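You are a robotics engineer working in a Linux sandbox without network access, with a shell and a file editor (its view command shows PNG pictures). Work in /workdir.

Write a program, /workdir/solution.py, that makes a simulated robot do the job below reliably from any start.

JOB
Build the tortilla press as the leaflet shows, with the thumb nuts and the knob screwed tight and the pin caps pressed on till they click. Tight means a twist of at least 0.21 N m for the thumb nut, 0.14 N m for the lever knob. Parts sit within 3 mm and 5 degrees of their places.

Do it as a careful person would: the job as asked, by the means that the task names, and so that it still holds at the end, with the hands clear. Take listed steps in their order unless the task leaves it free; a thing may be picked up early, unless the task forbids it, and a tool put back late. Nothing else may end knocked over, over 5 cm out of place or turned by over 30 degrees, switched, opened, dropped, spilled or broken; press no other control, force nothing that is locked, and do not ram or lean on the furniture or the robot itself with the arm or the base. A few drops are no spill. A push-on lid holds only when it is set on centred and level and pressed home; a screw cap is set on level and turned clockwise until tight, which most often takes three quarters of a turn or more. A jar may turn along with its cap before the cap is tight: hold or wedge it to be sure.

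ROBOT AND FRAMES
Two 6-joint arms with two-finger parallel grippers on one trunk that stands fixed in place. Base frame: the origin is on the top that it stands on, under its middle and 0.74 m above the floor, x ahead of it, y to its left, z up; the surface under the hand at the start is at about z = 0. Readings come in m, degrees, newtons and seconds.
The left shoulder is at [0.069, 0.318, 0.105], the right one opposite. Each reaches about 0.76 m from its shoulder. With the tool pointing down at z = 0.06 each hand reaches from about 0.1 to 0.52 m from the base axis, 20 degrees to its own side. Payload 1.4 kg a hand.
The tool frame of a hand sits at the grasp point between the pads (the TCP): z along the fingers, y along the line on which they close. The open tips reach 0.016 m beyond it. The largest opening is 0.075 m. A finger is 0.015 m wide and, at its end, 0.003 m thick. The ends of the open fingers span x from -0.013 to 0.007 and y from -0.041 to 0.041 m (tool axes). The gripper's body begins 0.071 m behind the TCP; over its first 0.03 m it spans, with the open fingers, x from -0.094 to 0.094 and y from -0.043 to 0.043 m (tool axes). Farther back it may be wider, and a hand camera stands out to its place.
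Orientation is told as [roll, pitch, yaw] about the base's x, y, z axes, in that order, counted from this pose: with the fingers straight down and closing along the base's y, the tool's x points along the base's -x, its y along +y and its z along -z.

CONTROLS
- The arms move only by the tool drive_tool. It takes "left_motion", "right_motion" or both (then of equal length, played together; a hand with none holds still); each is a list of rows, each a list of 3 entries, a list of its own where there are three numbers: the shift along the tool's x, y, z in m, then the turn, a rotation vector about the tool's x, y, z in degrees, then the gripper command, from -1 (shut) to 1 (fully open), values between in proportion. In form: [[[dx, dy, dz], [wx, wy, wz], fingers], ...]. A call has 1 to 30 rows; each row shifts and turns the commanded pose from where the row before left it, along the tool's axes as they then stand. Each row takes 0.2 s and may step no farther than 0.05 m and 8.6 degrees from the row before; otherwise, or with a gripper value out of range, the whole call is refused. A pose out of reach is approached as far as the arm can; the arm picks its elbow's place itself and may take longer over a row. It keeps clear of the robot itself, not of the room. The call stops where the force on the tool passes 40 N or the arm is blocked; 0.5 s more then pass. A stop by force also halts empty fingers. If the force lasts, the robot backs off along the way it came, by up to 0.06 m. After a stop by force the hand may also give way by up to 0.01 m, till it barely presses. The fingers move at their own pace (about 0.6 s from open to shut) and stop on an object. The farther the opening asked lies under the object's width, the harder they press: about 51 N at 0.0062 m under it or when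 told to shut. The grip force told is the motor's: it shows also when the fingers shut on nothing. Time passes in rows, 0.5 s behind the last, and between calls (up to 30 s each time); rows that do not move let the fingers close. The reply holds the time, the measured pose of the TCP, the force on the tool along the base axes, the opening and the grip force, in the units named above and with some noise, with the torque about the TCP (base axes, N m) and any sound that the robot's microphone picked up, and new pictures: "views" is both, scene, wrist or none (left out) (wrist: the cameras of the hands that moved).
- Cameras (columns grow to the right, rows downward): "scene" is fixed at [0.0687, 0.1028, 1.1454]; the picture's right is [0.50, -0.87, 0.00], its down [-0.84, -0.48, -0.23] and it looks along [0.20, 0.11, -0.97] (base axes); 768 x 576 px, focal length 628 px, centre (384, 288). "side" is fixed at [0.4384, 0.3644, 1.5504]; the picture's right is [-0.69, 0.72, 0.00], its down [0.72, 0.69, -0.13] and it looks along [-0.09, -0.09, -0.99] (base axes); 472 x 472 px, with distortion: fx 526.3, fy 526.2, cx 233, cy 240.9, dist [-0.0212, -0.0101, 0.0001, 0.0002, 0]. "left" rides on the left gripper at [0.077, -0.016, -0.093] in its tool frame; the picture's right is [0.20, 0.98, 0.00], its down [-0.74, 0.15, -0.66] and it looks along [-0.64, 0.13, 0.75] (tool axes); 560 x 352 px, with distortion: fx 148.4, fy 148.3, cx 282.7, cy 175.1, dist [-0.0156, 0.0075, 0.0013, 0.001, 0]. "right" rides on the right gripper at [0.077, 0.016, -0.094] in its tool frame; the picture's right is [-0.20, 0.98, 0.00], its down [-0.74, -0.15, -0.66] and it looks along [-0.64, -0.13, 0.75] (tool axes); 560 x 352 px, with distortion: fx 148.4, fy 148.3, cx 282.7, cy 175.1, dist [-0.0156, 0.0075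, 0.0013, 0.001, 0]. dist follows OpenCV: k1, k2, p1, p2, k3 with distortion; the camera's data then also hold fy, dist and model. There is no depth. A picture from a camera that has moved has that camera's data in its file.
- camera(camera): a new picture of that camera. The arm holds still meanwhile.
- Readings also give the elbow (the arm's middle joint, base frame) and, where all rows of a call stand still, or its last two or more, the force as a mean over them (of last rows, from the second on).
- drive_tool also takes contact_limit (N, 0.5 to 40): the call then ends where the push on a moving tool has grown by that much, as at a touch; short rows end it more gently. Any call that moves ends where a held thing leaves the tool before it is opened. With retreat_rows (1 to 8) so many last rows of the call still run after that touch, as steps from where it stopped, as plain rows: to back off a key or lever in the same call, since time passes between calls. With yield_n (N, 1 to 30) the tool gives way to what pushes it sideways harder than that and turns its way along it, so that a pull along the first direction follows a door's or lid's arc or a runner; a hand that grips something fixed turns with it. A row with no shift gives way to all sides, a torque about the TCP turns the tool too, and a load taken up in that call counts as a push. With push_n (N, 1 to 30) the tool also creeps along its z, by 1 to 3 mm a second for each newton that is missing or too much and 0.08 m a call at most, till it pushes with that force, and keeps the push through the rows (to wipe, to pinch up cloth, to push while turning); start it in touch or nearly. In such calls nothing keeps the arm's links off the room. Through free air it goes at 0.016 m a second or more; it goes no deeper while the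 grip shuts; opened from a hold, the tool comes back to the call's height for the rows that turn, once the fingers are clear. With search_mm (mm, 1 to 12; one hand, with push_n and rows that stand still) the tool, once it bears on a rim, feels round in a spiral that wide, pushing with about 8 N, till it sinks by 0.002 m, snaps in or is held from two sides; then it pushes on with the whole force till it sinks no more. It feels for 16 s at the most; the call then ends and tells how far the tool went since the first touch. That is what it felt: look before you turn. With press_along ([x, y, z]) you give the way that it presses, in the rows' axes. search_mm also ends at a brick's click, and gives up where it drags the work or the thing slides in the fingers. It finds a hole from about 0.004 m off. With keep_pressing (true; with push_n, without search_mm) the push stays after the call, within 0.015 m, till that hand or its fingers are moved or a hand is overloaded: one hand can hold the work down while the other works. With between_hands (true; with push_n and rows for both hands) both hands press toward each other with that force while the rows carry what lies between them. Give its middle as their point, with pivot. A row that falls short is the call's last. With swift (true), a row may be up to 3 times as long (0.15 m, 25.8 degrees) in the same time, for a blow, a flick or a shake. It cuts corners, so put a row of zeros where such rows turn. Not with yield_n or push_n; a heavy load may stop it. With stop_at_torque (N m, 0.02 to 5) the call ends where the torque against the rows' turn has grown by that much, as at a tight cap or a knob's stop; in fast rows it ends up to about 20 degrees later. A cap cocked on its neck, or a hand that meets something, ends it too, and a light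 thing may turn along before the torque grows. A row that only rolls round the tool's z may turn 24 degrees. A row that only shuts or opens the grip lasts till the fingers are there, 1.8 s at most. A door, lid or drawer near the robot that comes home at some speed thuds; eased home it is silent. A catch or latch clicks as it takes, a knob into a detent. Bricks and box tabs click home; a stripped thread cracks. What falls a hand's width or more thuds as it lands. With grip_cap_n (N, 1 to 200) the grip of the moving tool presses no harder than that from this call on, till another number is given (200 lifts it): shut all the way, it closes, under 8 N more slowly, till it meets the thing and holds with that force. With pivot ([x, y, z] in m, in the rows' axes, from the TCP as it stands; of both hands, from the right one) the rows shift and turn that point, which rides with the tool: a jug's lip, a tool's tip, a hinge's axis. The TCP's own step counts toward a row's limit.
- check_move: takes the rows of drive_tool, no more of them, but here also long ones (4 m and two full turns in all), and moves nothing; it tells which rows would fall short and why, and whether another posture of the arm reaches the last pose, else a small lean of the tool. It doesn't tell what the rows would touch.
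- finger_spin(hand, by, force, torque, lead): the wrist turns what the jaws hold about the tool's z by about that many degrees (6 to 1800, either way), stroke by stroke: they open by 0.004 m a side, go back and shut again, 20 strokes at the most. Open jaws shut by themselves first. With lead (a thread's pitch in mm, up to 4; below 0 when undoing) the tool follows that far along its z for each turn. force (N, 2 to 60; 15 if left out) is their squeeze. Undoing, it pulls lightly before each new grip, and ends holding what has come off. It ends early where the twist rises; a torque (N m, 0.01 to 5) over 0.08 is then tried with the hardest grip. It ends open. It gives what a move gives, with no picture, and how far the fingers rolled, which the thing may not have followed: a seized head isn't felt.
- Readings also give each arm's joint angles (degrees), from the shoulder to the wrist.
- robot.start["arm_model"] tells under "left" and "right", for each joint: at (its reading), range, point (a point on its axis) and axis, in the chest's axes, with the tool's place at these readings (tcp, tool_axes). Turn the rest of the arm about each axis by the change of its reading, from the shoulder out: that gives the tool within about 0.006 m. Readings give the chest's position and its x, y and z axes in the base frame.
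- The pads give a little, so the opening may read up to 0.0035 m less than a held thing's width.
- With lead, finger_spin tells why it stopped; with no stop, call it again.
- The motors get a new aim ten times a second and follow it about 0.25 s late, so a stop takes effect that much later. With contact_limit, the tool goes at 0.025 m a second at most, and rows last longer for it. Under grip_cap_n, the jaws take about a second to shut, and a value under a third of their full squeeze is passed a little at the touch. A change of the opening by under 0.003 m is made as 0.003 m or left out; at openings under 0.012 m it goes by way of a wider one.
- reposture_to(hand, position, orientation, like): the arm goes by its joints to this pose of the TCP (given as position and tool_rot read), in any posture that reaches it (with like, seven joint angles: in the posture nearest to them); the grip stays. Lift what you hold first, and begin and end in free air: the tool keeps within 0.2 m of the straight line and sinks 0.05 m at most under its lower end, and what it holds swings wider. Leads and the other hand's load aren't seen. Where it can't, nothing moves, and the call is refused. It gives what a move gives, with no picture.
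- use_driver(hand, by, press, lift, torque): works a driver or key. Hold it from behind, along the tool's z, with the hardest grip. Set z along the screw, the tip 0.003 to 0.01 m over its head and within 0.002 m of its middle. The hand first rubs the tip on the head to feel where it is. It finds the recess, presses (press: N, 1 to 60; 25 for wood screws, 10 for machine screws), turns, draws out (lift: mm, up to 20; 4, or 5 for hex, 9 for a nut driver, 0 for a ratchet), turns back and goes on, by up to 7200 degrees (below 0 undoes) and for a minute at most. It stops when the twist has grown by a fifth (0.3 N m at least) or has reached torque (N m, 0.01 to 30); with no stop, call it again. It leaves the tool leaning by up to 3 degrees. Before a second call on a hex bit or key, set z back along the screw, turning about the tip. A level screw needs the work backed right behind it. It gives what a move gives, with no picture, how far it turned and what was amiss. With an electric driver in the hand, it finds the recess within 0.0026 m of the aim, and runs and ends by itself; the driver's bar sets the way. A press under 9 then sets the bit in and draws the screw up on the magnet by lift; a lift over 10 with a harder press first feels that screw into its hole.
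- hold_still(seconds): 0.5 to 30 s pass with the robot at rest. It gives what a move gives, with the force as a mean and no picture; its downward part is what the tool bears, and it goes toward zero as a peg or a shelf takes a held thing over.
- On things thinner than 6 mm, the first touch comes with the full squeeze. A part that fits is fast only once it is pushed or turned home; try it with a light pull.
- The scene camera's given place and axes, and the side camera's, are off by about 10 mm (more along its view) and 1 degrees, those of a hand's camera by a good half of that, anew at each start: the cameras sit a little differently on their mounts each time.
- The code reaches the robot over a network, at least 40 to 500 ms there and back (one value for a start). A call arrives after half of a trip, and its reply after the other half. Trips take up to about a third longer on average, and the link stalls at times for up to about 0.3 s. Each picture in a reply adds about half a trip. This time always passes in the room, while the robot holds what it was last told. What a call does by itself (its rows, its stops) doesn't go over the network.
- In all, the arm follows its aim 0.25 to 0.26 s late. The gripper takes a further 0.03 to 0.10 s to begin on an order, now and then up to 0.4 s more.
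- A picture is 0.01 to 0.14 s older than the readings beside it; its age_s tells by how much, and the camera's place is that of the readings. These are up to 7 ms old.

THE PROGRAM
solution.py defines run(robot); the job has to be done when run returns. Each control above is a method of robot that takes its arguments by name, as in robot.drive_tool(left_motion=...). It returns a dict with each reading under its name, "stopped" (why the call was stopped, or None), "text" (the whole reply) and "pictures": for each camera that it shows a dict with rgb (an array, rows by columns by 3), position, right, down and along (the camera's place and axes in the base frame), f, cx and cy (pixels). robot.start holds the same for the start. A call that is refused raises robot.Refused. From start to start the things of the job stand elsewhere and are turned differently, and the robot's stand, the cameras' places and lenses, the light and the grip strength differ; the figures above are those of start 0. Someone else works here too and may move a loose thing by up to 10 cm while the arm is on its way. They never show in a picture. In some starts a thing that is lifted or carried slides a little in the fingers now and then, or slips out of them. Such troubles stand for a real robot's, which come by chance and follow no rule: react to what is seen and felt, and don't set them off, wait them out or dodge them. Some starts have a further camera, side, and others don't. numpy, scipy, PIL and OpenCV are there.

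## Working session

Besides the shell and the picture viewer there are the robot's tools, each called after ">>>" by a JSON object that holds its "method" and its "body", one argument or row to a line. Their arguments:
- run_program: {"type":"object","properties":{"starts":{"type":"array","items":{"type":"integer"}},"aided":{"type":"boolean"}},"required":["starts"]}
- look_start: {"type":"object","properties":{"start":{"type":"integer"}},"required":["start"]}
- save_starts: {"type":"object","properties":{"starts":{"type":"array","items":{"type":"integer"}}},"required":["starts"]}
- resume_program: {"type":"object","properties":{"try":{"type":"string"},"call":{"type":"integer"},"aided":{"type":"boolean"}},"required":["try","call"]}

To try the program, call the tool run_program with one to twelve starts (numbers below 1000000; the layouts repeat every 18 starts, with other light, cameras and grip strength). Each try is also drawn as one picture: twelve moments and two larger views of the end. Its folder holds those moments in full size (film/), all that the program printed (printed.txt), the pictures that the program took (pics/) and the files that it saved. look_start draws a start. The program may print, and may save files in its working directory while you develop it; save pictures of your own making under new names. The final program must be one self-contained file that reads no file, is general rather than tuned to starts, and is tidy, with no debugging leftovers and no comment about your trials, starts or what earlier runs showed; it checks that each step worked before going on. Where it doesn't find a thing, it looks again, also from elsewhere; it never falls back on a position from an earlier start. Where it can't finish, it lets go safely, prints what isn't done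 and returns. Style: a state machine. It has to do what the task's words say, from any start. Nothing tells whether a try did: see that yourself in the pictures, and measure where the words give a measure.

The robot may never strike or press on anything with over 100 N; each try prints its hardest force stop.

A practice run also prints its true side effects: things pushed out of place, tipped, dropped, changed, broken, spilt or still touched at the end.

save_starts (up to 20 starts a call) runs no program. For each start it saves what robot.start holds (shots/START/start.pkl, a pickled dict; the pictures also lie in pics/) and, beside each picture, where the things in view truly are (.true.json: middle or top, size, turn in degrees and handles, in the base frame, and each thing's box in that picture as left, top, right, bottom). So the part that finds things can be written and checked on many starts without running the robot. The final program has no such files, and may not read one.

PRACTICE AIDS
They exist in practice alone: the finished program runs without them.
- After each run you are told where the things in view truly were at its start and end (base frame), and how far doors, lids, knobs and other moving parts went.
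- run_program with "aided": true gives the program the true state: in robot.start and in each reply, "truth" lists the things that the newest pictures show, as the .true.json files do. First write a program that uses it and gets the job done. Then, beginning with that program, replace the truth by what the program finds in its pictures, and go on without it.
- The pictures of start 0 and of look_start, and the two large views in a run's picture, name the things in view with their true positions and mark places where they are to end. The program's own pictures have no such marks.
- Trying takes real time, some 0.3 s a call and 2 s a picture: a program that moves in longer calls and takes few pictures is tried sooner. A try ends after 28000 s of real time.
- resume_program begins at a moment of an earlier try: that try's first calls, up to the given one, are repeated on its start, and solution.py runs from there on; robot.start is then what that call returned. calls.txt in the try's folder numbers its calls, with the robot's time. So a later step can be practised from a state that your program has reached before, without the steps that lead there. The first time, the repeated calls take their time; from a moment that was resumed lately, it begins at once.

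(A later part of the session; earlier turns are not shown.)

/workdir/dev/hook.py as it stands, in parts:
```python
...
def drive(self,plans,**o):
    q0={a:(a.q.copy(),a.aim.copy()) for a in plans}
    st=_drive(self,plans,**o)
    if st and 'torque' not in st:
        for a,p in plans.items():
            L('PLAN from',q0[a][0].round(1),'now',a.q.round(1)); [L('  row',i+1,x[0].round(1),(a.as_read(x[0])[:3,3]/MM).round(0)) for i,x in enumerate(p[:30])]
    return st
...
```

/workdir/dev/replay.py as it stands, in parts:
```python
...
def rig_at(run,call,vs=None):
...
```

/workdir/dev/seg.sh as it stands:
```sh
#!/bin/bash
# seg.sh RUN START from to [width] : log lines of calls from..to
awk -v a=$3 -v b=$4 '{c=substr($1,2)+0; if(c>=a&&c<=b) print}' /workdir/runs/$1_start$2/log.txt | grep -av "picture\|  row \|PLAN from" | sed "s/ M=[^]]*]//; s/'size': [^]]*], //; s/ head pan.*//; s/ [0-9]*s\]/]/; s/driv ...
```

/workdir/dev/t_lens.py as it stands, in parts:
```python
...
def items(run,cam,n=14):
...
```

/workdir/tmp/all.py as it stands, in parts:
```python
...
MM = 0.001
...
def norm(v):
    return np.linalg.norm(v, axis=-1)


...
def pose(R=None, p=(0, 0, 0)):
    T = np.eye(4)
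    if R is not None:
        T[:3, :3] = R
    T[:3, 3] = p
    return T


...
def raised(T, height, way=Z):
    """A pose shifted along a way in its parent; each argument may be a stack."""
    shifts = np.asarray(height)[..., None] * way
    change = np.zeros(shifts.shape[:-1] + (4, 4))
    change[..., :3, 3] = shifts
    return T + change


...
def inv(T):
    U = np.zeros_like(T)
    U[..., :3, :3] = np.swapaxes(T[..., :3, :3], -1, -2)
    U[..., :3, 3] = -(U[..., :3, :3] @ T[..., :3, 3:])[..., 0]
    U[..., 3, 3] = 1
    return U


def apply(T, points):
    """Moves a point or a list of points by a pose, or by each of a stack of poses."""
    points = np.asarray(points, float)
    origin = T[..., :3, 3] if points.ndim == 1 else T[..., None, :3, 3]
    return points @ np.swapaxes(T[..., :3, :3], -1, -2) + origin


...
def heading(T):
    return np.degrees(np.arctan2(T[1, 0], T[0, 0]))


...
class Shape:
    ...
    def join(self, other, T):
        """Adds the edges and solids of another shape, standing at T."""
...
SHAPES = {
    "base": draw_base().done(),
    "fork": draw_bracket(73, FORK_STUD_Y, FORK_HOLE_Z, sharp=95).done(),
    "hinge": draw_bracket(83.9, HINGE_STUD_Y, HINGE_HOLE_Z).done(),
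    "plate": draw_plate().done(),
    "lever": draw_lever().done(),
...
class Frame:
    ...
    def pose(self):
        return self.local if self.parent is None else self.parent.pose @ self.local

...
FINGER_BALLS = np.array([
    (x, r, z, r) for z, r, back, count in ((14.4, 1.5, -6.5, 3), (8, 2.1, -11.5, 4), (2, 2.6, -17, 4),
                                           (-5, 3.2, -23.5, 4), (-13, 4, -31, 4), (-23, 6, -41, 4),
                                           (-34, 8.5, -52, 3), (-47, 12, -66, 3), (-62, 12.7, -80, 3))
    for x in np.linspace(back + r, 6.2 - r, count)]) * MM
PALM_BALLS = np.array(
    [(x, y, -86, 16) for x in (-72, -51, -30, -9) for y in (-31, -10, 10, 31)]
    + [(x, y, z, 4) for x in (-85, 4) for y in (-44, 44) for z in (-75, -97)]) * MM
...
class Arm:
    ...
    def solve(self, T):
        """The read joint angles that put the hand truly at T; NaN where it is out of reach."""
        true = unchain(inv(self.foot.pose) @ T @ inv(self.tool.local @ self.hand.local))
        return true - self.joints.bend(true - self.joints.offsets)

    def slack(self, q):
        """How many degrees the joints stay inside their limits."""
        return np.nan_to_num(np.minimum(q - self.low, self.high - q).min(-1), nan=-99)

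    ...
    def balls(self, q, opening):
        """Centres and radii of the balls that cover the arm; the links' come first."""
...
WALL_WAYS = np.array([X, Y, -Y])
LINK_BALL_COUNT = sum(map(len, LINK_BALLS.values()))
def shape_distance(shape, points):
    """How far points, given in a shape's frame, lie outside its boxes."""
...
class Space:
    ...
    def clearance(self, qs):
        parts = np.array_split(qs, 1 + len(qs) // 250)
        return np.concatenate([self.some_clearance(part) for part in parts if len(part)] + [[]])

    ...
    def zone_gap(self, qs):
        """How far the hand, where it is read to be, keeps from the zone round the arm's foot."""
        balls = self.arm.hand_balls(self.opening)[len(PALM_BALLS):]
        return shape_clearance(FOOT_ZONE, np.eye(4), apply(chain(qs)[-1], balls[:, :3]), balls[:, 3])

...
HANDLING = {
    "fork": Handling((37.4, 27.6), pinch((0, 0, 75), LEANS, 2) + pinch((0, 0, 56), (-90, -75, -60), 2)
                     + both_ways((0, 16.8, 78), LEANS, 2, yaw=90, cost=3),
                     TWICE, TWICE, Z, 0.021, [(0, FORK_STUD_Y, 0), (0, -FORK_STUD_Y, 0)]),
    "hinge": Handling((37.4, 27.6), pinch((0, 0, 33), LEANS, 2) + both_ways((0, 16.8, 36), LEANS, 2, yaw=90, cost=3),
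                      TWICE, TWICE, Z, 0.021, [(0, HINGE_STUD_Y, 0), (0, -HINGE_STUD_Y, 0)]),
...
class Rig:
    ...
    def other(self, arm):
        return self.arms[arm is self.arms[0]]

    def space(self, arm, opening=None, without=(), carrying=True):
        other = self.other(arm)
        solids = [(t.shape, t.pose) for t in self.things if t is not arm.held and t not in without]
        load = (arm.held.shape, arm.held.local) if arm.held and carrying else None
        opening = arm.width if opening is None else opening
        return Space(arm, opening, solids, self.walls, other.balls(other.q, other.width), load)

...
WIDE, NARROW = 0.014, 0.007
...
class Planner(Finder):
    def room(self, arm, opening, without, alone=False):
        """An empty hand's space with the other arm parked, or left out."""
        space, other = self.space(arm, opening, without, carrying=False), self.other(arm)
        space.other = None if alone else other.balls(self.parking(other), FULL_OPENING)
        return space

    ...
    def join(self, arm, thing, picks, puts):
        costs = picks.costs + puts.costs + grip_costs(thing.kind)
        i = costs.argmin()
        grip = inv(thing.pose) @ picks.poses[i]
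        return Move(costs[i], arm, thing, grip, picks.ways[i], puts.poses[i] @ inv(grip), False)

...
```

```bash
cd /workdir/dev; export OMP_NUM_THREADS=1; cat > why.py <<'E'
from replay import *
def why(sp,q,things):
    "the nearest obstacles at one posture"
    c,r=sp.arm.balls(q,sp.opening); out={'table':((c[:,2]-r).min(),(c[:,2]-r).argmin())}
    g=(sp.walls-c@WALL_WAYS.T-r[:,None]).min(1); out['wall']=(g.min(),g.argmin())
    for sh,T in sp.solids:
        n=next((k for k,v in SHAPES.items() if v is sh),'STAND'); g=shape_distance(sh,apply(inv(T),c))-r
        if n=='STAND': g[:2]=1
        if g.min()<out.get(n,(9,))[0]: out[n]=(g.min(),g.argmin())
    if sp.other: g=(cdist(c,sp.other[0])-sp.other[1]).min(1)-r; out['other']=(g.min(),g.argmin())
    g=np.min([norm(c[LINK_BALL_COUNT:]-c[i])-r[LINK_BALL_COUNT:]-r[i] for i in range(4)],0); out['own']=(g.min(),LINK_BALL_COUNT+g.argmin())
    names=['link%d'%i for i in range(LINK_BALL_COUNT)]+['palm']*len(PALM_BALLS)+['finger']*2*len(FINGER_BALLS)+['motor']*4+['lens']+['stalk']*3
    return ' '.join(f'{k}:{v[0]/MM:.0f}({names[v[1]]})' for k,v in sorted(out.items(),key=lambda kv:kv[1][0])[:3])
def lean(T): return np.degrees(np.arccos(-T[2,2]))
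E
python3 - <<'E'
from why import *
job,v,p=rig_at('035_start37',708)
th=next(t for t in job.things if t.kind=='pad'); how=HANDLING['pad']; print(th.centre,heading(th.pose),job.walls)
for a in job.arms[:1]:
    sp=job.room(a,how.width+WIDE,[th]); rows=[]
    for gi,g in enumerate(how.grips):
      for ti,U in enumerate(how.turns):
        G=th.pose@U@g.pose
        for wi,way in enumerate((Z,-G[:3,2])):
            qs=a.solve(raised(G,np.array([0,0.004,0.017,0.035]),way)); sl=a.slack(qs).min()
            if sl>-3:
                c=sp.clearance(qs)/MM; rows.append((min(sl,c.min()),gi,round(lean(G)),ti,wi,round(sl),c.round(1),qs[0].round(),why(sp,qs[c.argmin()],job.things)))
    rows.sort(key=lambda r:-r[0]); print(a.name,len(rows))
    for r in rows[:12]: print('  ',*r[1:])
E
```

```text
[ 0.1499 -0.2593  0.009 ] 100.85880575847152 [0.7353 0.4522 0.9954]
left 23
   0 36 1 1 49 [-1.8 -1.2 -0.7  0.2] [-82.  44. -19.  26.  -1.  -2.] other:-2(link13) STAND:1(finger) table:3(finger)
   10 45 1 0 61 [-2.3 -0.6  0.5  0.4] [-82.  38.  -3.   8.  -0.  -2.] STAND:-2(finger) table:5(finger) other:6(palm)
   10 45 1 1 65 [-2.3 -1.7 -1.   5. ] [-82.  38.  -3.   8.  -0.  -2.] STAND:-2(finger) table:5(finger) other:6(palm)
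   13 27 1 1 42 [-2.3 -2.   0.3 -0.2] [-82.  47. -26.  40.  -1.  -2.] other:-2(link13) STAND:-1(finger) table:4(finger)
   34 45 1 1 55 [-2.5 -2.3 -2.2 -0.8] [-82.  43. -13.  12.  -0.  -2.] other:-2(palm) STAND:1(palm) table:5(finger)
   12 36 1 0 55 [-2.8 -2.8  2.8 -0.5] [-82.  38.  -8.  22.  -1.  -2.] STAND:-3(finger) table:3(finger) other:4(link13)
   12 36 1 1 60 [-2.8 -3.2 -0.9  4.9] [-82.  38.  -8.  22.  -1.  -2.] STAND:-3(finger) other:5(link13) table:7(finger)
   24 36 1 0 29 [-2.3 -3.  -3.4 -3.1] [-81.  51. -32.  32.  -1.  -2.] other:-3(palm) STAND:6(finger) table:20(finger)
   13 27 1 0 35 [-2.3 -1.9 -0.9 -3.7] [-82.  47. -26.  40.  -1.  -2.] other:-4(palm) STAND:14(finger) table:39(finger)
   34 45 1 0 50 [-2.5 -3.1 -3.7 -3.8] [-82.  43. -13.  12.  -0.  -2.] other:-4(palm) STAND:8(finger) fork:39(finger)
   14 18 1 1 11 [-0.7 -2.  -4.3 -4. ] [-81.  61. -55.  64.  -2.  -2.] other:-4(palm) STAND:7(finger) table:20(finger)
   1 27 1 0 16 [-2.3 -3.3 -4.4 -3.6] [-81.  55. -42.  47.  -1.  -2.] other:-4(palm) STAND:6(finger) table:21(finger)
```

```bash
cd /workdir; grep -a CHECKPOINT runs/035_start37/log.txt | tail -5; dev/seg.sh 035 37 515 710 200 | grep -av "see \|TRUTH\|^\[[0-9]*\] [lr] n=14" | cut -c1-175 | head -150
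```

```text
[386 935s] CHECKPOINT fit done=5
[424 1064s] CHECKPOINT tick_off done=6
[483 1203s] CHECKPOINT tick_off done=7
[514 1275s] CHECKPOINT tick_off done=8
[705 1709s] CHECKPOINT tick_off done=9
[515] SCAN found [] missing [] 1.0s
[516] r n=26 p=[240.28 -379.44 84.09] lag=[0.32 2. 0.09] dq=[0.69 0.28 -0.12 0.18 -0.16 0.26] F=[-1.9, 1.8, -1.9] w=75.0/0.0 
[517] SCAN found [] missing [] 0.8s
[517] MOVE right 4.97 [476.31 -412.08 11.05] way [0. 0. 1.] grip [0. -4. 10. -123. -123. -10.] 2.6s
[517] STATE fetch hinge cap
[518] r n=8 p=[475.39 -415.24 54.75] lag=[-1.2 0.33 -1.86] dq=[0.14 -0.53 1.4 -1.13 -0.3 -0.15] F=[-7.5, 3.2, -2.3] w=36.0/0.0 
[523] r n=4 p=[475.49 -415.51 26.35] lag=[-0.75 0.63 1.84] dq=[0.12 -0.08 0.18 0.17 -0.03 -0.02] F=[-8.3, 3.2, -1.0] w=36.0/0.1 
[525] r n=2 p=[477.65 -416.59 22.55] lag=[1.23 -0.57 1.1 ] dq=[0.12 0.48 -0.67 0.36 -0.09 -0.03] F=[0.1, 0.1, -0.5] w=21.1/52.3 {grip_cap_n: 200} 
[526] r n=6 p=[478.03 -416.36 54.59] lag=[0.66 0.85 -3.03] dq=[0.22 0.77 -0.09 -0.11 0.01 -0.16] F=[-6.3, 2.4, -1.4] w=21.1/51.6 
[527] STATE fit hinge cap
[528] r n=22 p=[101.65 -526.42 312.4 ] lag=[-0.78 -0.14 -0.22] dq=[-0.23 0.26 0.02 0.11 0.2 -0.22] F=[1.7, 0.6, 0.7] w=21.1/52.0 
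[528] TROUBLE no free way for the left arm
[528] STATE recover hinge cap
[529] r n=2 p=[101.65 -526.52 312.4 ] lag=[-0.78 -0.24 -0.22] dq=[-0.24 0.28 0.01 0.1 0.2 -0.23] F=[0.1, -0.4, -0.1] w=21.1/51.4 
[529] STATE set_down hinge cap
[530] r n=10 p=[124.83 -533.44 43.34] lag=[-1.04 -0.27 0.87] dq=[-0.18 0. -0.03 0.03 0.03 -0.14] F=[-1.3, 2.5, 0.8] w=21.1/51.5 
[533] r n=10 p=[127.44 -532.98 22.23] lag=[0.09 -0.19 1.78] dq=[0.16 -0.03 -0.17 0.12 -0.09 0.01] F=[-0.2, 2.2, 2.2] w=21.1/51.5 
[534] r n=4 p=[127.64 -532.92 22.44] lag=[-0. 0. 0.2] dq=[0.12 0.33 -0.18 0.08 -0.06 0.06] F=[-1.7, 0.3, 0.1] w=29.3/0.1 
[535] r n=6 p=[126.88 -532.24 54.82] lag=[-0.7 0.68 -2.55] dq=[0.1 0.6 0.24 -0.32 -0.19 0.05] F=[0.4, 0.1, -2.5] w=29.3/0.1 
[536] STATE choose hinge cap
[537] SCAN found [] missing [] 0.9s
[537] MOVE right 3.6 [125.49 -529.51 11.1 ] way [0. 0. 1.] grip [0. -5. 10. -118. -118. -19.] 1.3s
[537] STATE fetch hinge cap
[538] r n=2 p=[127.73 -533.96 55.71] lag=[-0.1 0.29 -0.41] dq=[-0.19 -0.15 0.37 -0.5 0.43 -0.11] F=[-1.7, 5.3, -1.7] w=36.3/0.1 
[542] r n=4 p=[126.61 -534.24 26.99] lag=[-1.08 0.01 2.81] dq=[-0.08 -0.23 -0.14 0.19 -0.13 0.08] F=[0.0, 3.2, 2.4] w=36.3/0.1 
[544] r n=2 p=[127.29 -533.62 20.7 ] lag=[0.02 0.16 -0.08] dq=[0.22 0.34 0.03 -0.14 -0.11 0.11] F=[-0.1, 0.8, 0.4] w=21.1/52.4 {grip_cap_n: 200} 
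[545] r n=6 p=[127.13 -533.05 54.01] lag=[-0.28 0.46 -1.76] dq=[0.14 0.55 0.24 -0.44 -0.08 0.21] F=[0.5, 0.2, -0.3] w=21.1/51.4 
[546] STATE fit hinge cap
[547] l n=17 p=[482.57 -156.63 84.8 ] lag=[1.69 4.74 0.44] dq=[0.17 -0.59 0.95 -0.19 0.2 0.15] F=[2.2, -1.5, 1.2] w=35.8/0.0 
[552] l n=4 p=[480.8 -189.51 70.78] lag=[0.47 0.3 2.91] dq=[-0.1 0.02 -0.5 0.4 -0.33 0.46] F=[-3.5, 3.1, -0.2] w=35.8/0.1 
[556] l n=2 p=[479.72 -193.71 66.43] lag=[1.11 0.21 0.25] dq=[-0.18 0.1 -0.14 -0.07 0.16 0.05] F=[1.4, -0.6, -0.2] w=22.1/52.1 {grip_cap_n: 200} 
[557] r n=21 p=[490.87 -285.62 74.71] lag=[-0.16 -0.79 2.97] dq=[0.09 -0.11 0.07 -0.12 -0.17 -0.11] F=[-0.3, -0.8, -0.2] w=21.1/52.4 
[578] r n=10 p=[489.21 -274.57 70.05] lag=[-0.64 0.18 -1.32] dq=[0.21 0.28 0.06 -0.05 0. 0.04] F=[-1.1, 0.6, 0.0] w=21.1/52.2 
[578] WORK 11.4 force 0.0 taps 10 [-1.07 -11.36 -1.1 0.16 0.24 -0.37]
[579] r n=10 p=[488.37 -265.42 71.66] lag=[0.48 -2.91 0.34] dq=[0.03 -0.06 -0.03 -0.2 -0.63 -0.07] F=[0.7, -0.6, 1.6] w=21.1/52.0 
[579] WORK 2.3 force 0 taps 10 [0.03 -2.32 0.25 -0.61 -0.14 -0.17]
[580] r n=10 p=[488.45 -265.1 71.75] lag=[0.79 -3.92 0.41] dq=[-0.07 -0.03 -0.13 -0.16 -0.74 -0.09] F=[0.0, -0.1, 1.7] w=21.1/52.3 
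[580] WORK 2.0 force 0 taps 10 [0.19 -2.04 0.29 -0.73 -0.14 -0.24]
[582] SHORT 2.0384992268869158 OFF 3.8674245826245772 [1.05 0.05 3.86 -0.94 0.19 -0.22]
[583] r n=6 p=[491.44 -283.85 68.34] lag=[-0.58 1.03 0.53] dq=[0.49 -0.43 0.56 -0.57 -0.53 0.28] F=[-2.2, -0.1, -1.0] w=21.1/52.2 
[591] r n=10 p=[489.63 -276.46 68.92] lag=[-0.21 -0.84 -0.11] dq=[0.28 0.23 0.03 -0.07 -0.33 0.26] F=[1.6, -0.3, 0.3] w=21.1/52.0 
[591] WORK 12.4 force 0.0 taps 10 [-0.56 -12.42 -0.02 -0.16 0.06 -0.2 ]
[592] r n=10 p=[488.62 -265.91 71.66] lag=[0.48 -1.45 2.66] dq=[0.22 0.05 -0.33 0.22 -0.34 0.18] F=[2.0, -1.0, 1.2] w=21.1/51.8 
[592] WORK 1.9 force 0 taps 10 [0.86 -1.85 2.46 -0.2 -0.19 0.04]
[593] r n=10 p=[488.68 -265.66 71.63] lag=[0.95 -3.56 2.63] dq=[0.01 -0.02 -0.29 0.05 -0.54 -0.02] F=[0.0, -0.2, 1.1] w=21.1/51.6 
[593] WORK 1.7 force 0 taps 10 [0.97 -1.65 2.39 -0.5 -0.39 0.06]
[595] SHORT 1.6547031569731827 OFF 4.062147295261587 [1.24 0.06 4. -0.79 -0.27 0.08]
[596] r n=6 p=[492.06 -285.66 68.77] lag=[0.2 -0.45 1.28] dq=[0.44 -0.39 0.59 -0.8 -0.63 0.28] F=[-2.3, 0.5, -0.4] w=21.1/52.0 
[603] r n=10 p=[490.32 -277.27 67.3 ] lag=[0.35 -0.64 -0.77] dq=[0.28 0.15 0.07 -0.18 -0.45 0.09] F=[-0.6, 0.2, -1.3] w=21.1/52.1 
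[603] WORK 13.0 force 0.0 taps 10 [-0.13 -12.98 -0.84 -0.36 -0.06 -0.12]
[604] r n=10 p=[491.19 -276.02 66.43] lag=[3. -10.85 -1.6 ] dq=[-0.5 0.25 -0.52 -0.2 -2.05 -0.18] F=[-1.2, -1.9, -1.2] w=21.1/51.8 
[604] WORK 12.1 force 0 taps 10 [0.68 -12.08 -2.12 -2.14 -0.1 -0.23]
[605] r n=10 p=[490.75 -274.35 66.2 ] lag=[5.7 -17.25 -3.73] dq=[-0.91 -0.11 0.06 -1.51 -3.33 0.09] F=[-3.1, -3.3, -0.6] w=21.1/52.1 
[605] WORK 10.4 force 1.5 taps 10 [0.51 -10.36 -2.28 -2.08 -0.37 -0.43]
[606] r n=10 p=[490.47 -271.94 66.3 ] lag=[8.66 -23.61 -5.69] dq=[-1.34 0.11 -0.37 -1.76 -4.57 0.08] F=[-0.6, -4.7, -0.7] w=21.1/52.4 
[606] WORK 7.9 force 3.0 taps 10 [0.63 -7.9 -2.18 -1.79 -0.16 -0.44]
[607] r n=10 p=[489.91 -269.73 66.21] lag=[11.15 -28.74 -7.97] dq=[-1.76 0.3 -0.53 -2.19 -5.39 0.08] F=[1.9, -6.3, 0.1] w=21.1/52.6 
[607] WORK 5.6 force 4.5 taps 10 [0.41 -5.55 -2.16 -1.09 -0.04 -0.48]
[608] r n=10 p=[489.82 -267.62 66.3 ] lag=[14.11 -33.47 -10.17] dq=[-2.11 0.28 -0.43 -3.05 -6.3 0.13] F=[6.1, -9.0, -0.8] w=21.1/51.6 
[608] WORK 3.4 force 6.0 taps 10 [0.69 -3.4 -2.07 -0.58 -0.2 -0.47]
[609] r n=10 p=[489.16 -266.88 66. ] lag=[13.41 -32.72 -10.48] dq=[-1.99 0.46 -0.7 -2.61 -6.38 -0.08] F=[1.1, -6.9, -0.8] w=21.1/52.1 
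[609] WORK 2.6 force 6 taps 10 [0.04 -2.56 -2.22 -0.52 0.07 -0.17]
[611] SHORT 2.556698099662506 OFF 6.3913890118140655 [0.55 -5.45 -3.17 -0.68 -0.16 -0.44]
[612] r n=11 p=[491.82 -283.7 69.42] lag=[0.84 -0.31 1. ] dq=[0.41 -0.52 0.65 -0.86 -0.7 0.5 ] F=[-1.9, 1.3, -1.1] w=21.1/52.7 
[612] TROUBLE the cap does not go into its place
[612] STATE recover hinge cap
[613] l n=4 p=[479.59 -186.25 65.83] lag=[0. 0.8 -0.3] dq=[-0.15 -0.16 0.52 -0.39 -0.12 -0.06] F=[0.6, 0.1, -0.8] w=30.0/0.1 
[614] l n=6 p=[478.94 -157.11 76.78] lag=[0.22 -0.31 -6.12] dq=[-0.26 0.9 -0.53 0.32 0.13 -0.05] F=[5.4, -4.0, 0.9] w=30.0/0.1 
[615] r n=2 p=[492.03 -283.75 69.52] lag=[1.04 -0.31 1.1 ] dq=[0.41 -0.48 0.57 -0.82 -0.7 0.51] F=[-1.4, 0.5, 0.6] w=21.1/52.2 
[615] STATE set_down hinge cap
[616] r n=7 p=[483.28 -399.87 40.94] lag=[0.38 1.08 3.2 ] dq=[0.33 -0.33 0.15 -0.05 0.11 -0.1 ] F=[-6.9, 4.4, -2.1] w=21.1/51.9 
[619] r n=10 p=[483.1 -402.8 20.27] lag=[0.6 -0.11 4.61] dq=[0.21 -0.45 -0.17 0.27 0.28 0.29] F=[-2.3, 1.9, 1.4] w=21.1/51.9 
[620] r n=4 p=[483.5 -402.68 20.61] lag=[0.4 0.1 0.3] dq=[0.36 -0.06 -0.02 -0.1 -0.06 0.27] F=[-0.9, 0.0, -0.3] w=29.3/0.1 
[621] r n=6 p=[482.77 -402.54 49.38] lag=[-0.7 0.07 -6.22] dq=[0.32 0.64 0.3 -0.39 -0.16 0.28] F=[-2.2, 1.4, -1.6] w=29.3/0.1 
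[622] STATE choose hinge cap
[623] SCAN found [] missing [] 1.0s
[623] MOVE right 5.34 [484.44 -397.9 11.12] way [0. 0. 1.] grip [0. -0. 10. 123. 123. -10.] 1.4s
[623] STATE fetch hinge cap
[624] l n=18 p=[285.03 339.77 311.86] lag=[-0.66 -1.38 0.68] dq=[-0.82 -0.15 -0.04 0.01 0.44 -0.08] F=[0.8, 1.7, 3.7] w=30.0/0.1 
[625] r n=4 p=[483.07 -399.17 54.52] lag=[-0.8 0.08 -1.97] dq=[0.14 0.19 0.08 -0.01 0.33 0.15] F=[4.7, -1.7, 1.5] w=36.3/0.3 
[629] r n=4 p=[484.59 -397.54 27.43] lag=[0.15 1.25 2.91] dq=[0.41 -0.02 -0.45 0.51 0.18 0.02] F=[-2.6, -0.4, 0.6] w=36.3/0.0 
[631] r n=2 p=[484.22 -398.03 20.82] lag=[-0.08 0.12 -0.29] dq=[0.29 0.19 0.03 -0.07 -0.04 0.03] F=[0.8, -0.3, 0.2] w=21.3/51.8 {grip_cap_n: 200} 
[632] r n=6 p=[485.41 -398.53 51.02] lag=[1.35 0.37 -4.83] dq=[0.37 1.07 -0.32 -0.14 -0.03 0.18] F=[2.9, -1.3, -0.7] w=21.1/52.5 
[633] STATE fit hinge cap
[634] l n=20 p=[463.04 -162.97 79.8 ] lag=[2.98 0.82 2.89] dq=[-0.01 0.04 -0.45 0.08 0.23 -0.32] F=[-1.9, 2.4, 0.5] w=34.9/0.0 
[639] l n=4 p=[473.83 -190.49 69.68] lag=[-0.28 0.2 4.09] dq=[-0.17 -0.17 0.4 -0.65 -0.18 -0.06] F=[-4.8, 5.8, 0.8] w=34.9/0.1 
[641] l n=2 p=[474.98 -193.63 65.43] lag=[0.28 -0.3 1.04] dq=[-0.18 0.23 0.06 -0.22 -0.23 0.1 ] F=[1.0, 0.5, 0.7] w=22.3/51.8 {grip_cap_n: 200} 
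[642] r n=7 p=[493.04 -281.27 74.28] lag=[0.25 -0.64 2.37] dq=[0.08 -0.04 -0.13 0.11 0.23 0.18] F=[1.5, -0.2, 0.1] w=21.1/52.1 
[659] r n=10 p=[490.51 -267.99 70.05] lag=[-0.98 0.82 -1.91] dq=[0.4 0.6 -0.37 0.21 -0.01 0.31] F=[-7.1, -0.4, -2.7] w=21.1/51.4 
[659] WORK 9.8 force 0.0 taps 10 [-1. -9.77 -1.92 0.11 0.13 -0.29]
[660] r n=10 p=[489.45 -257.73 71.75] lag=[-0.04 -1.54 -0.13] dq=[0.32 0.34 -0.39 0.11 -0.61 0.47] F=[3.4, 0.3, 1.9] w=21.1/52.8 
[660] WORK -0.4 force 0 taps 10 [-0.31 0.42 -0.18 -0.52 -0.2 -0.32]
[662] SHORT -0.41483587685255785 OFF 0.6827185251678647 [-0.56 -0.35 -0.23 -0.42 -0.2 -0.36]
[663] l n=6 p=[473.95 -195.16 65.57] lag=[10.61 17.06 -17.38] dq=[0.76 0.42 0.88 2.29 2.54 0.09] F=[1.2, 2.6, -0.8] w=22.0/51.5 r n=6 p=[488.82 -256.55 71.69] lag=[6.03 -27.23
[664] l n=6 p=[473.03 -198.49 66.58] lag=[23.8 31.92 -34.83] dq=[1.74 0.83 1.46 4.3 5.34 0. ] F=[2.0, 3.3, -1.5] w=22.0/51.8 r n=6 p=[487.43 -253.69 72.43] lag=[12.38 -53.42 -
[665] l n=6 p=[472.27 -199.71 67.36] lag=[32.79 41.3 -45.32] dq=[2.5 0.89 1.8 5.98 6.73 -0.07] F=[0.9, 6.7, -1.7] w=22.0/51.8 r n=6 p=[487.3 -251.86 72.45] lag=[17.42 -68.61 -
[666] l n=6 p=[472.05 -199.83 67.55] lag=[38.59 47.29 -52.7 ] dq=[2.92 0.91 2.18 6.97 7.86 -0.04] F=[-0.9, 11.7, -0.6] w=22.0/52.1 r n=6 p=[487.07 -251.55 72.65] lag=[20.72 -7
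[667] l n=6 p=[474.27 -196.23 64.62] lag=[47.89 57.11 -63.4 ] dq=[3.42 1.02 2.53 8.58 10.46 -0.19] F=[0.1, 0.0, -0.1] w=22.0/52.1 r n=6 p=[490.7 -261.76 71.44] lag=[28.26 -101
[668] l n=10 p=[474.84 -195.93 65.19] lag=[0.7 -1.6 0.3] dq=[-0.04 0.58 -0.01 -0.89 -0.91 0.02] F=[0.9, -0.5, -0.3] w=22.0/51.9 r n=10 p=[488.09 -255.39 72.29] lag=[-1.3 1.21 
[669] l n=4 p=[473.56 -196.45 63.99] lag=[-1.3 -0.5 -1.2] dq=[-0.06 0.26 0.15 0.11 -1.17 0.26] F=[-0.4, 0.3, -0.2] w=30.0/0.1 
[670] r n=4 p=[487.64 -249.44 72.96] lag=[-0.5 6. 0.6] dq=[-0.04 0.4 -0.48 0.12 2.83 0.1 ] F=[2.4, 0.1, 0.9] w=29.3/0.4 
[671] r n=6 p=[484.1 -243.09 106.42] lag=[-2.52 2.99 -1.51] dq=[-0.29 0.34 0.17 0.06 2.49 -0.38] F=[-1.3, -1.2, -1.7] w=29.3/0.1 
[672] l n=6 p=[457.98 -171.77 76.42] lag=[0.24 -3.86 0.3 ] dq=[-0.06 0.82 -0.8 0.07 -1.43 -0.1 ] F=[0.1, -2.2, 0.2] w=30.0/0.1 
[674] LEFT False 2.17213284092609 [-1.29 1.71 0.2 1.12 -0.38 -0.04]
[674] STATE press hinge cap
[675] reposture_to r n=0 p=[485.21 -245.55 108.09] lag=[-0.63 4.47 -0.24] dq=[-0.35 0.32 -0.2 0.24 2.41 -0.36] F=[1.8, 0.5, -0.5] w=29.3/0.1 
[676] r n=18 p=[102.08 -524.16 311.14] lag=[-0.48 2.06 -1.52] dq=[0.02 -0.12 0.18 0.43 -0.04 -0.06] F=[0.5, -3.2, 5.7] w=29.3/0.0 
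[677] reposture_to l n=0 p=[457.92 -170.86 74.98] lag=[-2.69 -5.3 -3.87] dq=[-0.09 0.85 -0.76 0.24 -1.49 -0.09] F=[-0.5, 0.4, 0.3] w=30.0/0.0 
[678] l n=4 p=[467.53 -161.93 86.21] lag=[-0.99 0.36 3.32] dq=[-0.12 -0.6 0.46 -0.19 0.29 0.14] F=[-3.4, 2.7, -1.5] w=35.0/0.1 
[683] l n=4 p=[477.74 -187.03 70.02] lag=[0.64 1.64 2.48] dq=[0.25 -0.41 0.52 -0.4 -0.28 0.08] F=[-7.1, 6.0, -1.3] w=35.0/0.0 
[687] l n=2 p=[476.34 -193.11 67.06] lag=[0.72 0.43 -0.04] dq=[0.07 0.08 -0.06 -0.03 -0.35 -0.06] F=[-0.2, -0.4, -0.7] w=20.9/51.8 {grip_cap_n: 200} 
[688] r n=17 p=[478.64 -296.06 90.38] lag=[-0.14 -1.39 0.47] dq=[-0.15 0.04 -0.3 0.42 -0.24 -0.09] F=[2.7, -3.1, -0.6] w=36.3/0.1 
[692] r n=4 p=[486.79 -272.31 72.92] lag=[0.35 -1.64 2.95] dq=[-0.19 -0.08 -0.39 0.59 0. -0.35] F=[5.0, -3.2, 0.0] w=36.3/0.0 
[694] r n=2 p=[487.2 -268.38 67.59] lag=[0.09 -0.12 -0.06] dq=[0. 0.26 -0.05 0.07 -0. -0.25] F=[-0.3, -0.4, -0.4] w=22.5/52.4 {grip_cap_n: 200} 
[695] l n=6 p=[476.14 -194.74 68. ] lag=[5.13 15.5 -18.37] dq=[0.82 0.18 0.66 3.26 1.52 0.03] F=[-1.3, 3.6, -0.1] w=20.9/52.4 r n=6 p=[485.99 -265.77 68.68] lag=[5.97 -13.48 -
[696] l n=6 p=[475.88 -195.86 69.87] lag=[13.52 31.75 -36.54] dq=[1.93 0.27 1.06 7.07 3.15 0.08] F=[1.3, 4.7, 1.4] w=20.9/51.6 r n=6 p=[485.87 -264.53 69.75] lag=[12.91 -27.56
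[697] l n=6 p=[475.3 -196.75 69.96] lag=[18.86 40.62 -48.7 ] dq=[2.55 0.42 1.28 9.39 4.17 -0.07] F=[-1.6, 9.8, -0.7] w=20.9/51.7 r n=6 p=[485.57 -263.65 70.14] lag=[16.84 -35.
[698] l n=6 p=[475.15 -197.26 70.04] lag=[22.92 46.34 -56.85] dq=[2.97 0.43 1.81 10.4 4.88 -0.07] F=[-2.9, 12.8, -0.4] w=20.9/52.0 r n=6 p=[485.46 -263.25 70.13] lag=[19.54 -4
[699] l n=6 p=[474.91 -198.39 70.6 ] lag=[27.1 51.24 -64.55] dq=[3.38 0.48 2.19 11.4 5.46 -0.09] F=[-2.3, 13.8, -0.5] w=20.9/52.2 r n=6 p=[485.6 -262.79 70.31] lag=[22.41 -45.
[700] l n=10 p=[476.94 -194.35 67.7 ] lag=[0.6 -1.2 0.8] dq=[0. 0.14 0.06 -0.73 -0.51 -0.04] F=[2.3, -2.1, 0.3] w=20.9/52.1 r n=10 p=[486.78 -266.9 68.99] lag=[-0.3 0. 1.5] dq
[701] l n=4 p=[477.24 -194.06 67.6 ] lag=[0.3 0.3 -0.1] dq=[-0.02 0.01 0.05 -0.04 -0.12 -0.01] F=[-0.7, 0.0, 0.2] w=28.8/0.1 
[702] l n=6 p=[469.07 -163.69 78.94] lag=[0.54 0.34 -4.85] dq=[-0.01 0.59 -0.33 0.42 -0.09 -0.07] F=[6.0, -6.1, -1.1] w=28.8/0.1 
[703] r n=4 p=[487.03 -267.22 68.58] lag=[0.2 0.1 -0.3] dq=[0.06 0.14 0.07 -0.12 -0.21 0. ] F=[-0.4, 1.0, 0.2] w=30.5/0.0 
[704] r n=6 p=[478.3 -292.07 87.35] lag=[-0.39 1.25 -2.26] dq=[0.13 0.22 0.62 -0.62 0.1 0.07] F=[0.4, 0.5, -0.9] w=30.5/0.2 
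[704] STATE review hinge cap
[704] STATE tick_off hinge cap
[705] hold_still {seconds: 0.5} 
[705] CHECKPOINT tick_off done=9
[705] STATE choose wear pad
[706] SCAN found [] missing [] 0.8s
[707] r n=17 p=[104.03 -526.59 315.19] lag=[1.52 -0.34 2.58] dq=[0.28 0.07 -0.27 -0.19 -0.01 0.28] F=[1.4, 1.2, -2.8] w=30.5/0.0 
[708] r n=2 p=[104.43 -526.59 315.21] lag=[1.92 -0.34 2.58] dq=[0.26 0.08 -0.28 -0.2 0.17 0.19] F=[0.5, 0.0, -0.1] w=42.6/0.0 
[709] ASK right [-47. 2. 57. 64. 17. 29.] right hand would fall short: row 3, 4 (row 3: the arm would meet the robots body; short by 0.015 m and 1.0 degrees; no 
[710] ASK right [-47. 2. 57. 64. 17. 29.] right hand would fall short: row 4 (row 4: the arm would meet the robots body; short by 0.027 m and 0.0 degrees; no cle
```

```bash
cd /workdir; grep -a "out of reach\|cannot reach\|blocked" runs/035_start*/log.txt | sed 's/lag=.*w=/w=/' | cut -c1-260 | head -30
```

```text
runs/035_start36/log.txt:[406 843s] TROUBLE the right hand cannot reach there
runs/035_start37/log.txt:[667 1628s] drive_tool l n=6 p=[ 474.27 -196.23   64.62] w=21.1/51.9  stopped in row 6 (left hand): the arm was blocked (hand on something outside); the commanded pose is now the measured one stopped in row 6 (left hand): the arm was b
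runs/035_start38/log.txt:[531 1362s] drive_tool l n=6 p=[499.59 198.44  68.98] w=21.3/53.0  stopped in row 6 (right hand): the arm was blocked; the commanded pose is now the measured one stopped in row 6 (right hand): the arm was blocked; the commanded pose is
runs/035_start43/log.txt:[521 1260s] drive_tool l n=6 p=[463.7  181.61  69.89] w=21.4/54.4  stopped in row 6 (right hand): the arm was blocked; the commanded pose is now the measured one heard: snap | stopped in row 6 (right hand): the arm was blocked; the com
runs/035_start44/log.txt:[187 424s] drive_tool l n=9 p=[225.75 312.38  56.56] w=41.3/0.1 {'swift': True} stopped in row 9 (left hand): the arm was blocked (arm near the robot's body); the commanded pose is now the measured one head pan, tilt: [23.2, 61.5] | st
runs/035_start44/log.txt:[189 426s] drive_tool l n=14 p=[235.66 313.22  62.62] w=19.3/0.2   left hand out of reach, approached as far as the arm can: row 5 (row 5: the arm would meet the robot's body; short by 0.001 m and 4.0 degrees) | head pan, tilt: [23.2, 
runs/035_start44/log.txt:[190 426s] drive_tool l n=6 p=[234.8  312.14  62.83] w=49.2/0.1  stopped in row 2 (left hand): the arm was blocked (arm near the robot's body); the commanded pose is now the measured one head pan, tilt: [23.2, 61.5] | stopped in row 2 
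```

```bash
cd /workdir; awk '{c=substr($1,2)+0; if(c>=183&&c<=200) print}' runs/035_start44/log.txt | grep -av "  see\|picture" | sed 's/lag=.*dq=/dq=/; s/ M=[^]]*]//' | cut -c1-230 | head -70; cd dev; OMP_NUM_THREADS=1 python3 - <<'E'
from why import *
job,v,p=rig_at('035_start44',186); a=job.arms[0]
import re
txt=open('/workdir/runs/035_start44/log.txt').read()
i=txt.index('PLAN from'); 
for l in txt[i:].split('\n')[:10]:
    m=re.findall(r'\[([-0-9. ]+)\]',l.split('] ',1)[-1] if l.startswith('[') else l)
    if m:
        q=np.array(m[1 if 'PLAN' in l else 0].split(),float); sp=job.space(a,0.041,[t for t in job.things if t.kind=='nut'])
        print(q,(sp.zone_gap(q[None])/MM).round(),why(sp,q,job.things))
E
```

```text
[183 410s] drive_tool l n=10 p=[227.73 318.8   52.24] dq=[-1.22 -1.28  0.47 -3.25  3.27  3.21] F=[-0.3, 2.9, 0.7] w=40.6/0.1 {'swift': True}  head pan, tilt: [23.2, 61.5]
[184 414s] drive_tool l n=10 p=[232.06 315.54  50.99] dq=[-2.49 -1.68  0.75 -2.84  4.79 -0.65] F=[-3.1, 1.2, 0.7] w=26.0/17.0 {'swift': True, 'stop_at_torque': 0.25, 'grip_cap_n': 18}  head pan, tilt: [23.2, 61.5]
[184 414s] STROKE 130 2088 None
[184 414s] TRUTH {'name': 'thumb nut', 'centre': [0.231, 0.313, 0.038], 'size': [0.028, 0.028, 0.015], 'yaw': -95.0, 'tilt': 0, 'foot_top_z': [0.03, 0.045]}
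[184 414s] TRUTH {'name': 'thumb nut', 'centre': [0.499, 0.421, 0.008], 'size': [0.028, 0.028, 0.015], 'yaw': 150.0, 'tilt': 0, 'foot_top_z': [0.0, 0.015]}
[184 414s] TRUTH {'name': 'thumb nut', 'centre': [0.455, 0.041, 0.008], 'size': [0.028, 0.028, 0.015], 'yaw': -146.0, 'tilt': 0, 'foot_top_z': [0.0, 0.015]}
[184 414s] TRUTH {'name': 'thumb nut', 'centre': [0.287, 0.019, 0.008], 'size': [0.028, 0.028, 0.015], 'yaw': -173.0, 'tilt': 0, 'foot_top_z': [0.0, 0.015]}
[184 414s] TRUTH {'name': 'lever knob', 'centre': [0.395, 0.039, 0.017], 'size': [0.036, 0.036, 0.034], 'yaw': -85.0, 'tilt': 0, 'foot_top_z': [0.0, 0.034]}
[185 417s] drive_tool l n=10 p=[228.19 317.63  51.6 ] dq=[-1.79 -1.53  0.65 -3.41  3.33  2.4 ] F=[1.3, 4.1, 0.8] w=40.9/0.1 {'swift': True}  head pan, tilt: [23.2, 61.5]
[186 421s] drive_tool l n=10 p=[225.25 313.43  51.14] dq=[ 0.67 -2.3   2.03 -2.23  2.56 -6.82] F=[0.0, -0.5, 0.2] w=26.2/16.2 {'swift': True, 'stop_at_torque': 0.25, 'grip_cap_n': 18} stopped in row 10 (left hand): the torque grew
[186 421s] STROKE 120 2208 stopped in row 10 (left hand): the torque grew by the amount asked; the commanded pose is now the measured one
[186 421s] TRUTH {'name': 'thumb nut', 'centre': [0.231, 0.313, 0.037], 'size': [0.028, 0.028, 0.015], 'yaw': -175.0, 'tilt': 0, 'foot_top_z': [0.03, 0.045]}
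[186 421s] TRUTH {'name': 'thumb nut', 'centre': [0.499, 0.421, 0.008], 'size': [0.028, 0.028, 0.015], 'yaw': 150.0, 'tilt': 0, 'foot_top_z': [0.0, 0.015]}
[186 421s] TRUTH {'name': 'thumb nut', 'centre': [0.455, 0.041, 0.008], 'size': [0.028, 0.028, 0.015], 'yaw': -146.0, 'tilt': 0, 'foot_top_z': [0.0, 0.015]}
[186 421s] TRUTH {'name': 'thumb nut', 'centre': [0.287, 0.019, 0.008], 'size': [0.028, 0.028, 0.015], 'yaw': -173.0, 'tilt': 0, 'foot_top_z': [0.0, 0.015]}
[186 421s] TRUTH {'name': 'lever knob', 'centre': [0.395, 0.039, 0.017], 'size': [0.036, 0.036, 0.034], 'yaw': -85.0, 'tilt': 0, 'foot_top_z': [0.0, 0.034]}
[187 424s] drive_tool l n=9 p=[225.75 312.38  56.56] dq=[ 1.73  9.78 -5.04  0.74 -0.47 19.51] F=[-0.4, -1.6, 1.2] w=41.3/0.1 {'swift': True} stopped in row 9 (left hand): the arm was blocked (arm near the robot's body); the comman
[187 424s] PLAN from [  9.2   9.7  28.2  73.7  -2.1 -16.4] now [ 37.5 -23.4  55.   63.6 -20.3 -95.7]
[187 424s]   row 1 [  9.2   9.7  28.2  73.7  -2.1 -16.4] [228. 308.  55.]
[187 424s]   row 2 [  9.2   9.7  28.2  73.7  -2.1 -16.4] [228. 308.  55.]
[187 424s]   row 3 [ 18.1   9.   29.3  74.4 -10.2 -27.7] [232. 304.  60.]
[187 424s]   row 4 [ 23.7   5.5  33.   72.4 -13.3 -39.1] [233. 305.  60.]
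[187 424s]   row 5 [ 28.8   0.7  37.8  69.9 -16.2 -51.1] [234. 305.  59.]
[187 424s]   row 6 [ 33.2  -5.6  43.4  67.4 -18.5 -64. ] [234. 306.  59.]
[187 424s]   row 7 [ 36.5 -13.3  49.2  65.  -20.2 -78.5] [233. 306.  57.]
[187 424s]   row 8 [ 37.8 -22.6  55.   63.4 -20.9 -95.1] [232. 306.  55.]
[187 424s]   row 9 [  35.7  -33.2   60.1   62.8  -19.9 -115.2] [229. 306.  52.]
[188 424s] TROUBLE drive_tool was refused: row 2 steps farther than a row can; nothing moved
[188 424s] STATE recover thumb nut 1
[189 426s] drive_tool l n=14 p=[235.66 313.22  62.62] dq=[ -3.97  -9.61   3.6   -4.64   2.26 -15.4 ] F=[-0.1, 2.6, -0.6] w=19.3/0.2   left hand out of reach, approached as far as the arm can: row 5 (row 5: the arm would meet the r
[189 426s] PLAN from [ 37.5 -23.4  55.   63.6 -20.3 -95.7] now [  34.8  -31.7   58.1   61.5  -21.  -114. ]
[189 426s]   row 1 [ 33.   -5.4  43.2  67.6 -18.5 -64.1] [234. 305.  59.]
[189 426s]   row 2 [ 33.6  -7.1  44.3  67.5 -18.9 -67.5] [234. 304.  60.]
[189 426s]   row 3 [ 34.1  -8.7  45.5  67.3 -19.4 -71. ] [234. 303.  60.]
[189 426s]   row 4 [ 34.7 -10.4  46.6  67.2 -19.9 -74.4] [233. 303.  61.]
[189 426s]   row 5 [ 35.3 -12.1  47.7  67.  -20.4 -77.9] [233. 302.  61.]
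[189 426s]   row 6 [ 35.9 -13.7  48.9  66.9 -20.9 -81.3] [233. 302.  62.]
[189 426s]   row 7 [ 36.4 -15.4  50.   66.7 -21.3 -84.8] [233. 302.  62.]
[189 426s]   row 8 [ 37.  -17.1  51.1  66.6 -21.8 -88.2] [233. 302.  62.]
[189 426s]   row 9 [ 37.6 -18.7  52.3  66.4 -22.3 -91.7] [232. 302.  62.]
[189 426s]   row 10 [ 38.2 -20.4  53.4  66.3 -22.8 -95.1] [232. 302.  61.]
[189 426s]   row 11 [ 38.8 -22.1  54.5  66.1 -23.3 -98.6] [231. 302.  61.]
[189 426s]   row 12 [ 38.8 -22.1  54.5  66.1 -23.3 -98.6] [231. 302.  61.]
[189 426s]   row 13 [ 38.8 -22.1  54.5  66.1 -23.3 -98.6] [231. 302.  61.]
[189 426s]   row 14 [ 38.8 -22.1  54.5  66.1 -23.3 -98.6] [231. 302.  61.]
[190 426s] drive_tool l n=6 p=[234.8  312.14  62.83] dq=[ -6.45   0.24   7.28 -12.35   3.09  -2.44] F=[0.3, 0.6, -0.7] w=49.2/0.1  stopped in row 2 (left hand): the arm was blocked (arm near the robot's body); the commanded pose i
[190 426s] PLAN from [  34.8  -31.7   58.1   61.5  -21.  -114. ] now [  35.   -31.3   57.9   62.   -21.1 -113.6]
[190 426s]   row 1 [  36.3  -31.3   56.8   64.6  -22.5 -114.5] [239. 307.  67.]
[190 426s]   row 2 [  37.8  -31.    55.4   67.6  -24.1 -115. ] [237. 306.  75.]
[190 426s]   row 3 [  38.7  -31.2   54.2   69.3  -24.1 -114. ] [236. 307.  80.]
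[190 426s]   row 4 [  39.6  -31.4   53.    71.   -24.2 -113.1] [235. 308.  86.]
[190 426s]   row 5 [  40.5  -31.5   51.8   72.7  -24.2 -112.1] [233. 310.  92.]
[190 426s]   row 6 [  41.4  -31.6   50.6   74.3  -24.2 -111.2] [232. 311.  97.]
[190 426s] TROUBLE the left hand did not come free
[190 426s] STATE recover thumb nut 1
[190 426s] STATE tighten thumb nut 1
[191 427s] reposture_to l n=0 p=[234.7  312.15  62.72] dq=[ 0.09  0.07  0.    0.03 -0.04  0.03] F=[0.5, 0.0, -0.7] w=49.2/0.0   head pan, tilt: [23.2, 61.5]
[192 429s] drive_tool l n=6 p=[229.79 317.49  77.15] dq=[ 0.15 -0.    0.17 -0.49 -0.42 -0.15] F=[-0.6, -0.2, -0.3] w=40.4/0.1   head pan, tilt: [23.2, 61.5]
[194 433s] drive_tool l n=14 p=[228.74 316.94  73.21] dq=[-0.23  0.07 -0.03 -0.11  0.16 -0.29] F=[0.4, -0.3, 1.1] w=40.4/0.1   head pan, tilt: [23.2, 61.5]
[196 434s] drive_tool l n=2 p=[228.31 316.29  62.15] dq=[-0.55 -0.07 -0.37  0.4   0.29 -0.64] F=[0.0, 0.4, 0.2] w=40.4/0.1   head pan, tilt: [23.2, 61.5]
[197 438s] drive_tool l n=14 p=[227.82 316.56  57.55] dq=[ 0.08 -0.09  0.09 -0.11  0.01 -0.  ] F=[0.0, -0.3, -1.1] w=40.4/0.0   head pan, tilt: [23.2, 61.5]
[198 441s] drive_tool l n=8 p=[228.27 315.16  57.71] dq=[ 14.7   -6.85   6.68  -1.54  -6.27 -42.22] F=[1.0, -1.6, 1.0] w=25.6/9.3 {'swift': True, 'stop_at_torque': 0.25, 'grip_cap_n': 18} stopped in row 6 (left hand): the torque g
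[198 441s] STROKE 39 39 stopped in row 6 (left hand): the torque grew by the amount asked; the commanded pose is now the measured one
[198 441s] TRUTH {'name': 'thumb nut', 'centre': [0.231, 0.312, 0.037], 'size': [0.028, 0.028, 0.015], 'yaw': -176.0, 'tilt': 0, 'foot_top_z': [0.03, 0.045]}
[198 441s] TRUTH {'name': 'thumb nut', 'centre': [0.499, 0.421, 0.008], 'size': [0.028, 0.028, 0.015], 'yaw': 150.0, 'tilt': 0, 'foot_top_z': [0.0, 0.015]}
[198 441s] TRUTH {'name': 'thumb nut', 'centre': [0.455, 0.041, 0.008], 'size': [0.028, 0.028, 0.015], 'yaw': -146.0, 'tilt': 0, 'foot_top_z': [0.0, 0.015]}
[198 441s] TRUTH {'name': 'thumb nut', 'centre': [0.287, 0.019, 0.008], 'size': [0.028, 0.028, 0.015], 'yaw': -173.0, 'tilt': 0, 'foot_top_z': [0.0, 0.015]}
[198 441s] TRUTH {'name': 'lever knob', 'centre': [0.395, 0.039, 0.017], 'size': [0.036, 0.036, 0.034], 'yaw': -85.0, 'tilt': 0, 'foot_top_z': [0.0, 0.034]}
[199 443s] drive_tool l n=29 p=[228.51 314.84  57.63] dq=[ 14.22  -6.82   6.54  -1.57  -5.98 -40.87] F=[-0.5, 0.5, 1.0] w=25.0/56.7 {'swift': False, 'stop_at_torque': 0.3, 'grip_cap_n': 200} stopped in row 4 (left hand): the torqu
[199 443s] STROKE 1 39 stopped in row 4 (left hand): the torque grew by the amount asked; the commanded pose is now the measured one
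[ 37.5 -23.4  55.   63.6 -20.3 -95.7] [30.] fork:8(finger) base:12(finger) table:38(finger)
[  9.2   9.7  28.2  73.7  -2.1 -16.4] [40.] fork:3(finger) base:7(finger) table:33(finger)
[  9.2   9.7  28.2  73.7  -2.1 -16.4] [40.] fork:3(finger) base:7(finger) table:33(finger)
[ 18.1   9.   29.3  74.4 -10.2 -27.7] [40.] fork:9(finger) base:13(finger) table:39(finger)
[ 23.7   5.5  33.   72.4 -13.3 -39.1] [40.] fork:10(finger) base:13(finger) table:39(finger)
[ 28.8   0.7  37.8  69.9 -16.2 -51.1] [40.] fork:10(finger) base:13(finger) table:39(finger)
[ 33.2  -5.6  43.4  67.4 -18.5 -64. ] [40.] fork:9(finger) base:13(finger) table:39(finger)
[ 36.5 -13.3  49.2  65.  -20.2 -78.5] [40.] fork:8(finger) base:12(finger) table:38(finger)
[ 37.8 -22.6  55.   63.4 -20.9 -95.1] [30.] fork:7(finger) base:11(finger) table:37(finger)
[  35.7  -33.2   60.1   62.8  -19.9 -115.2] [11.] fork:5(finger) base:9(finger) STAND:14(palm)
```

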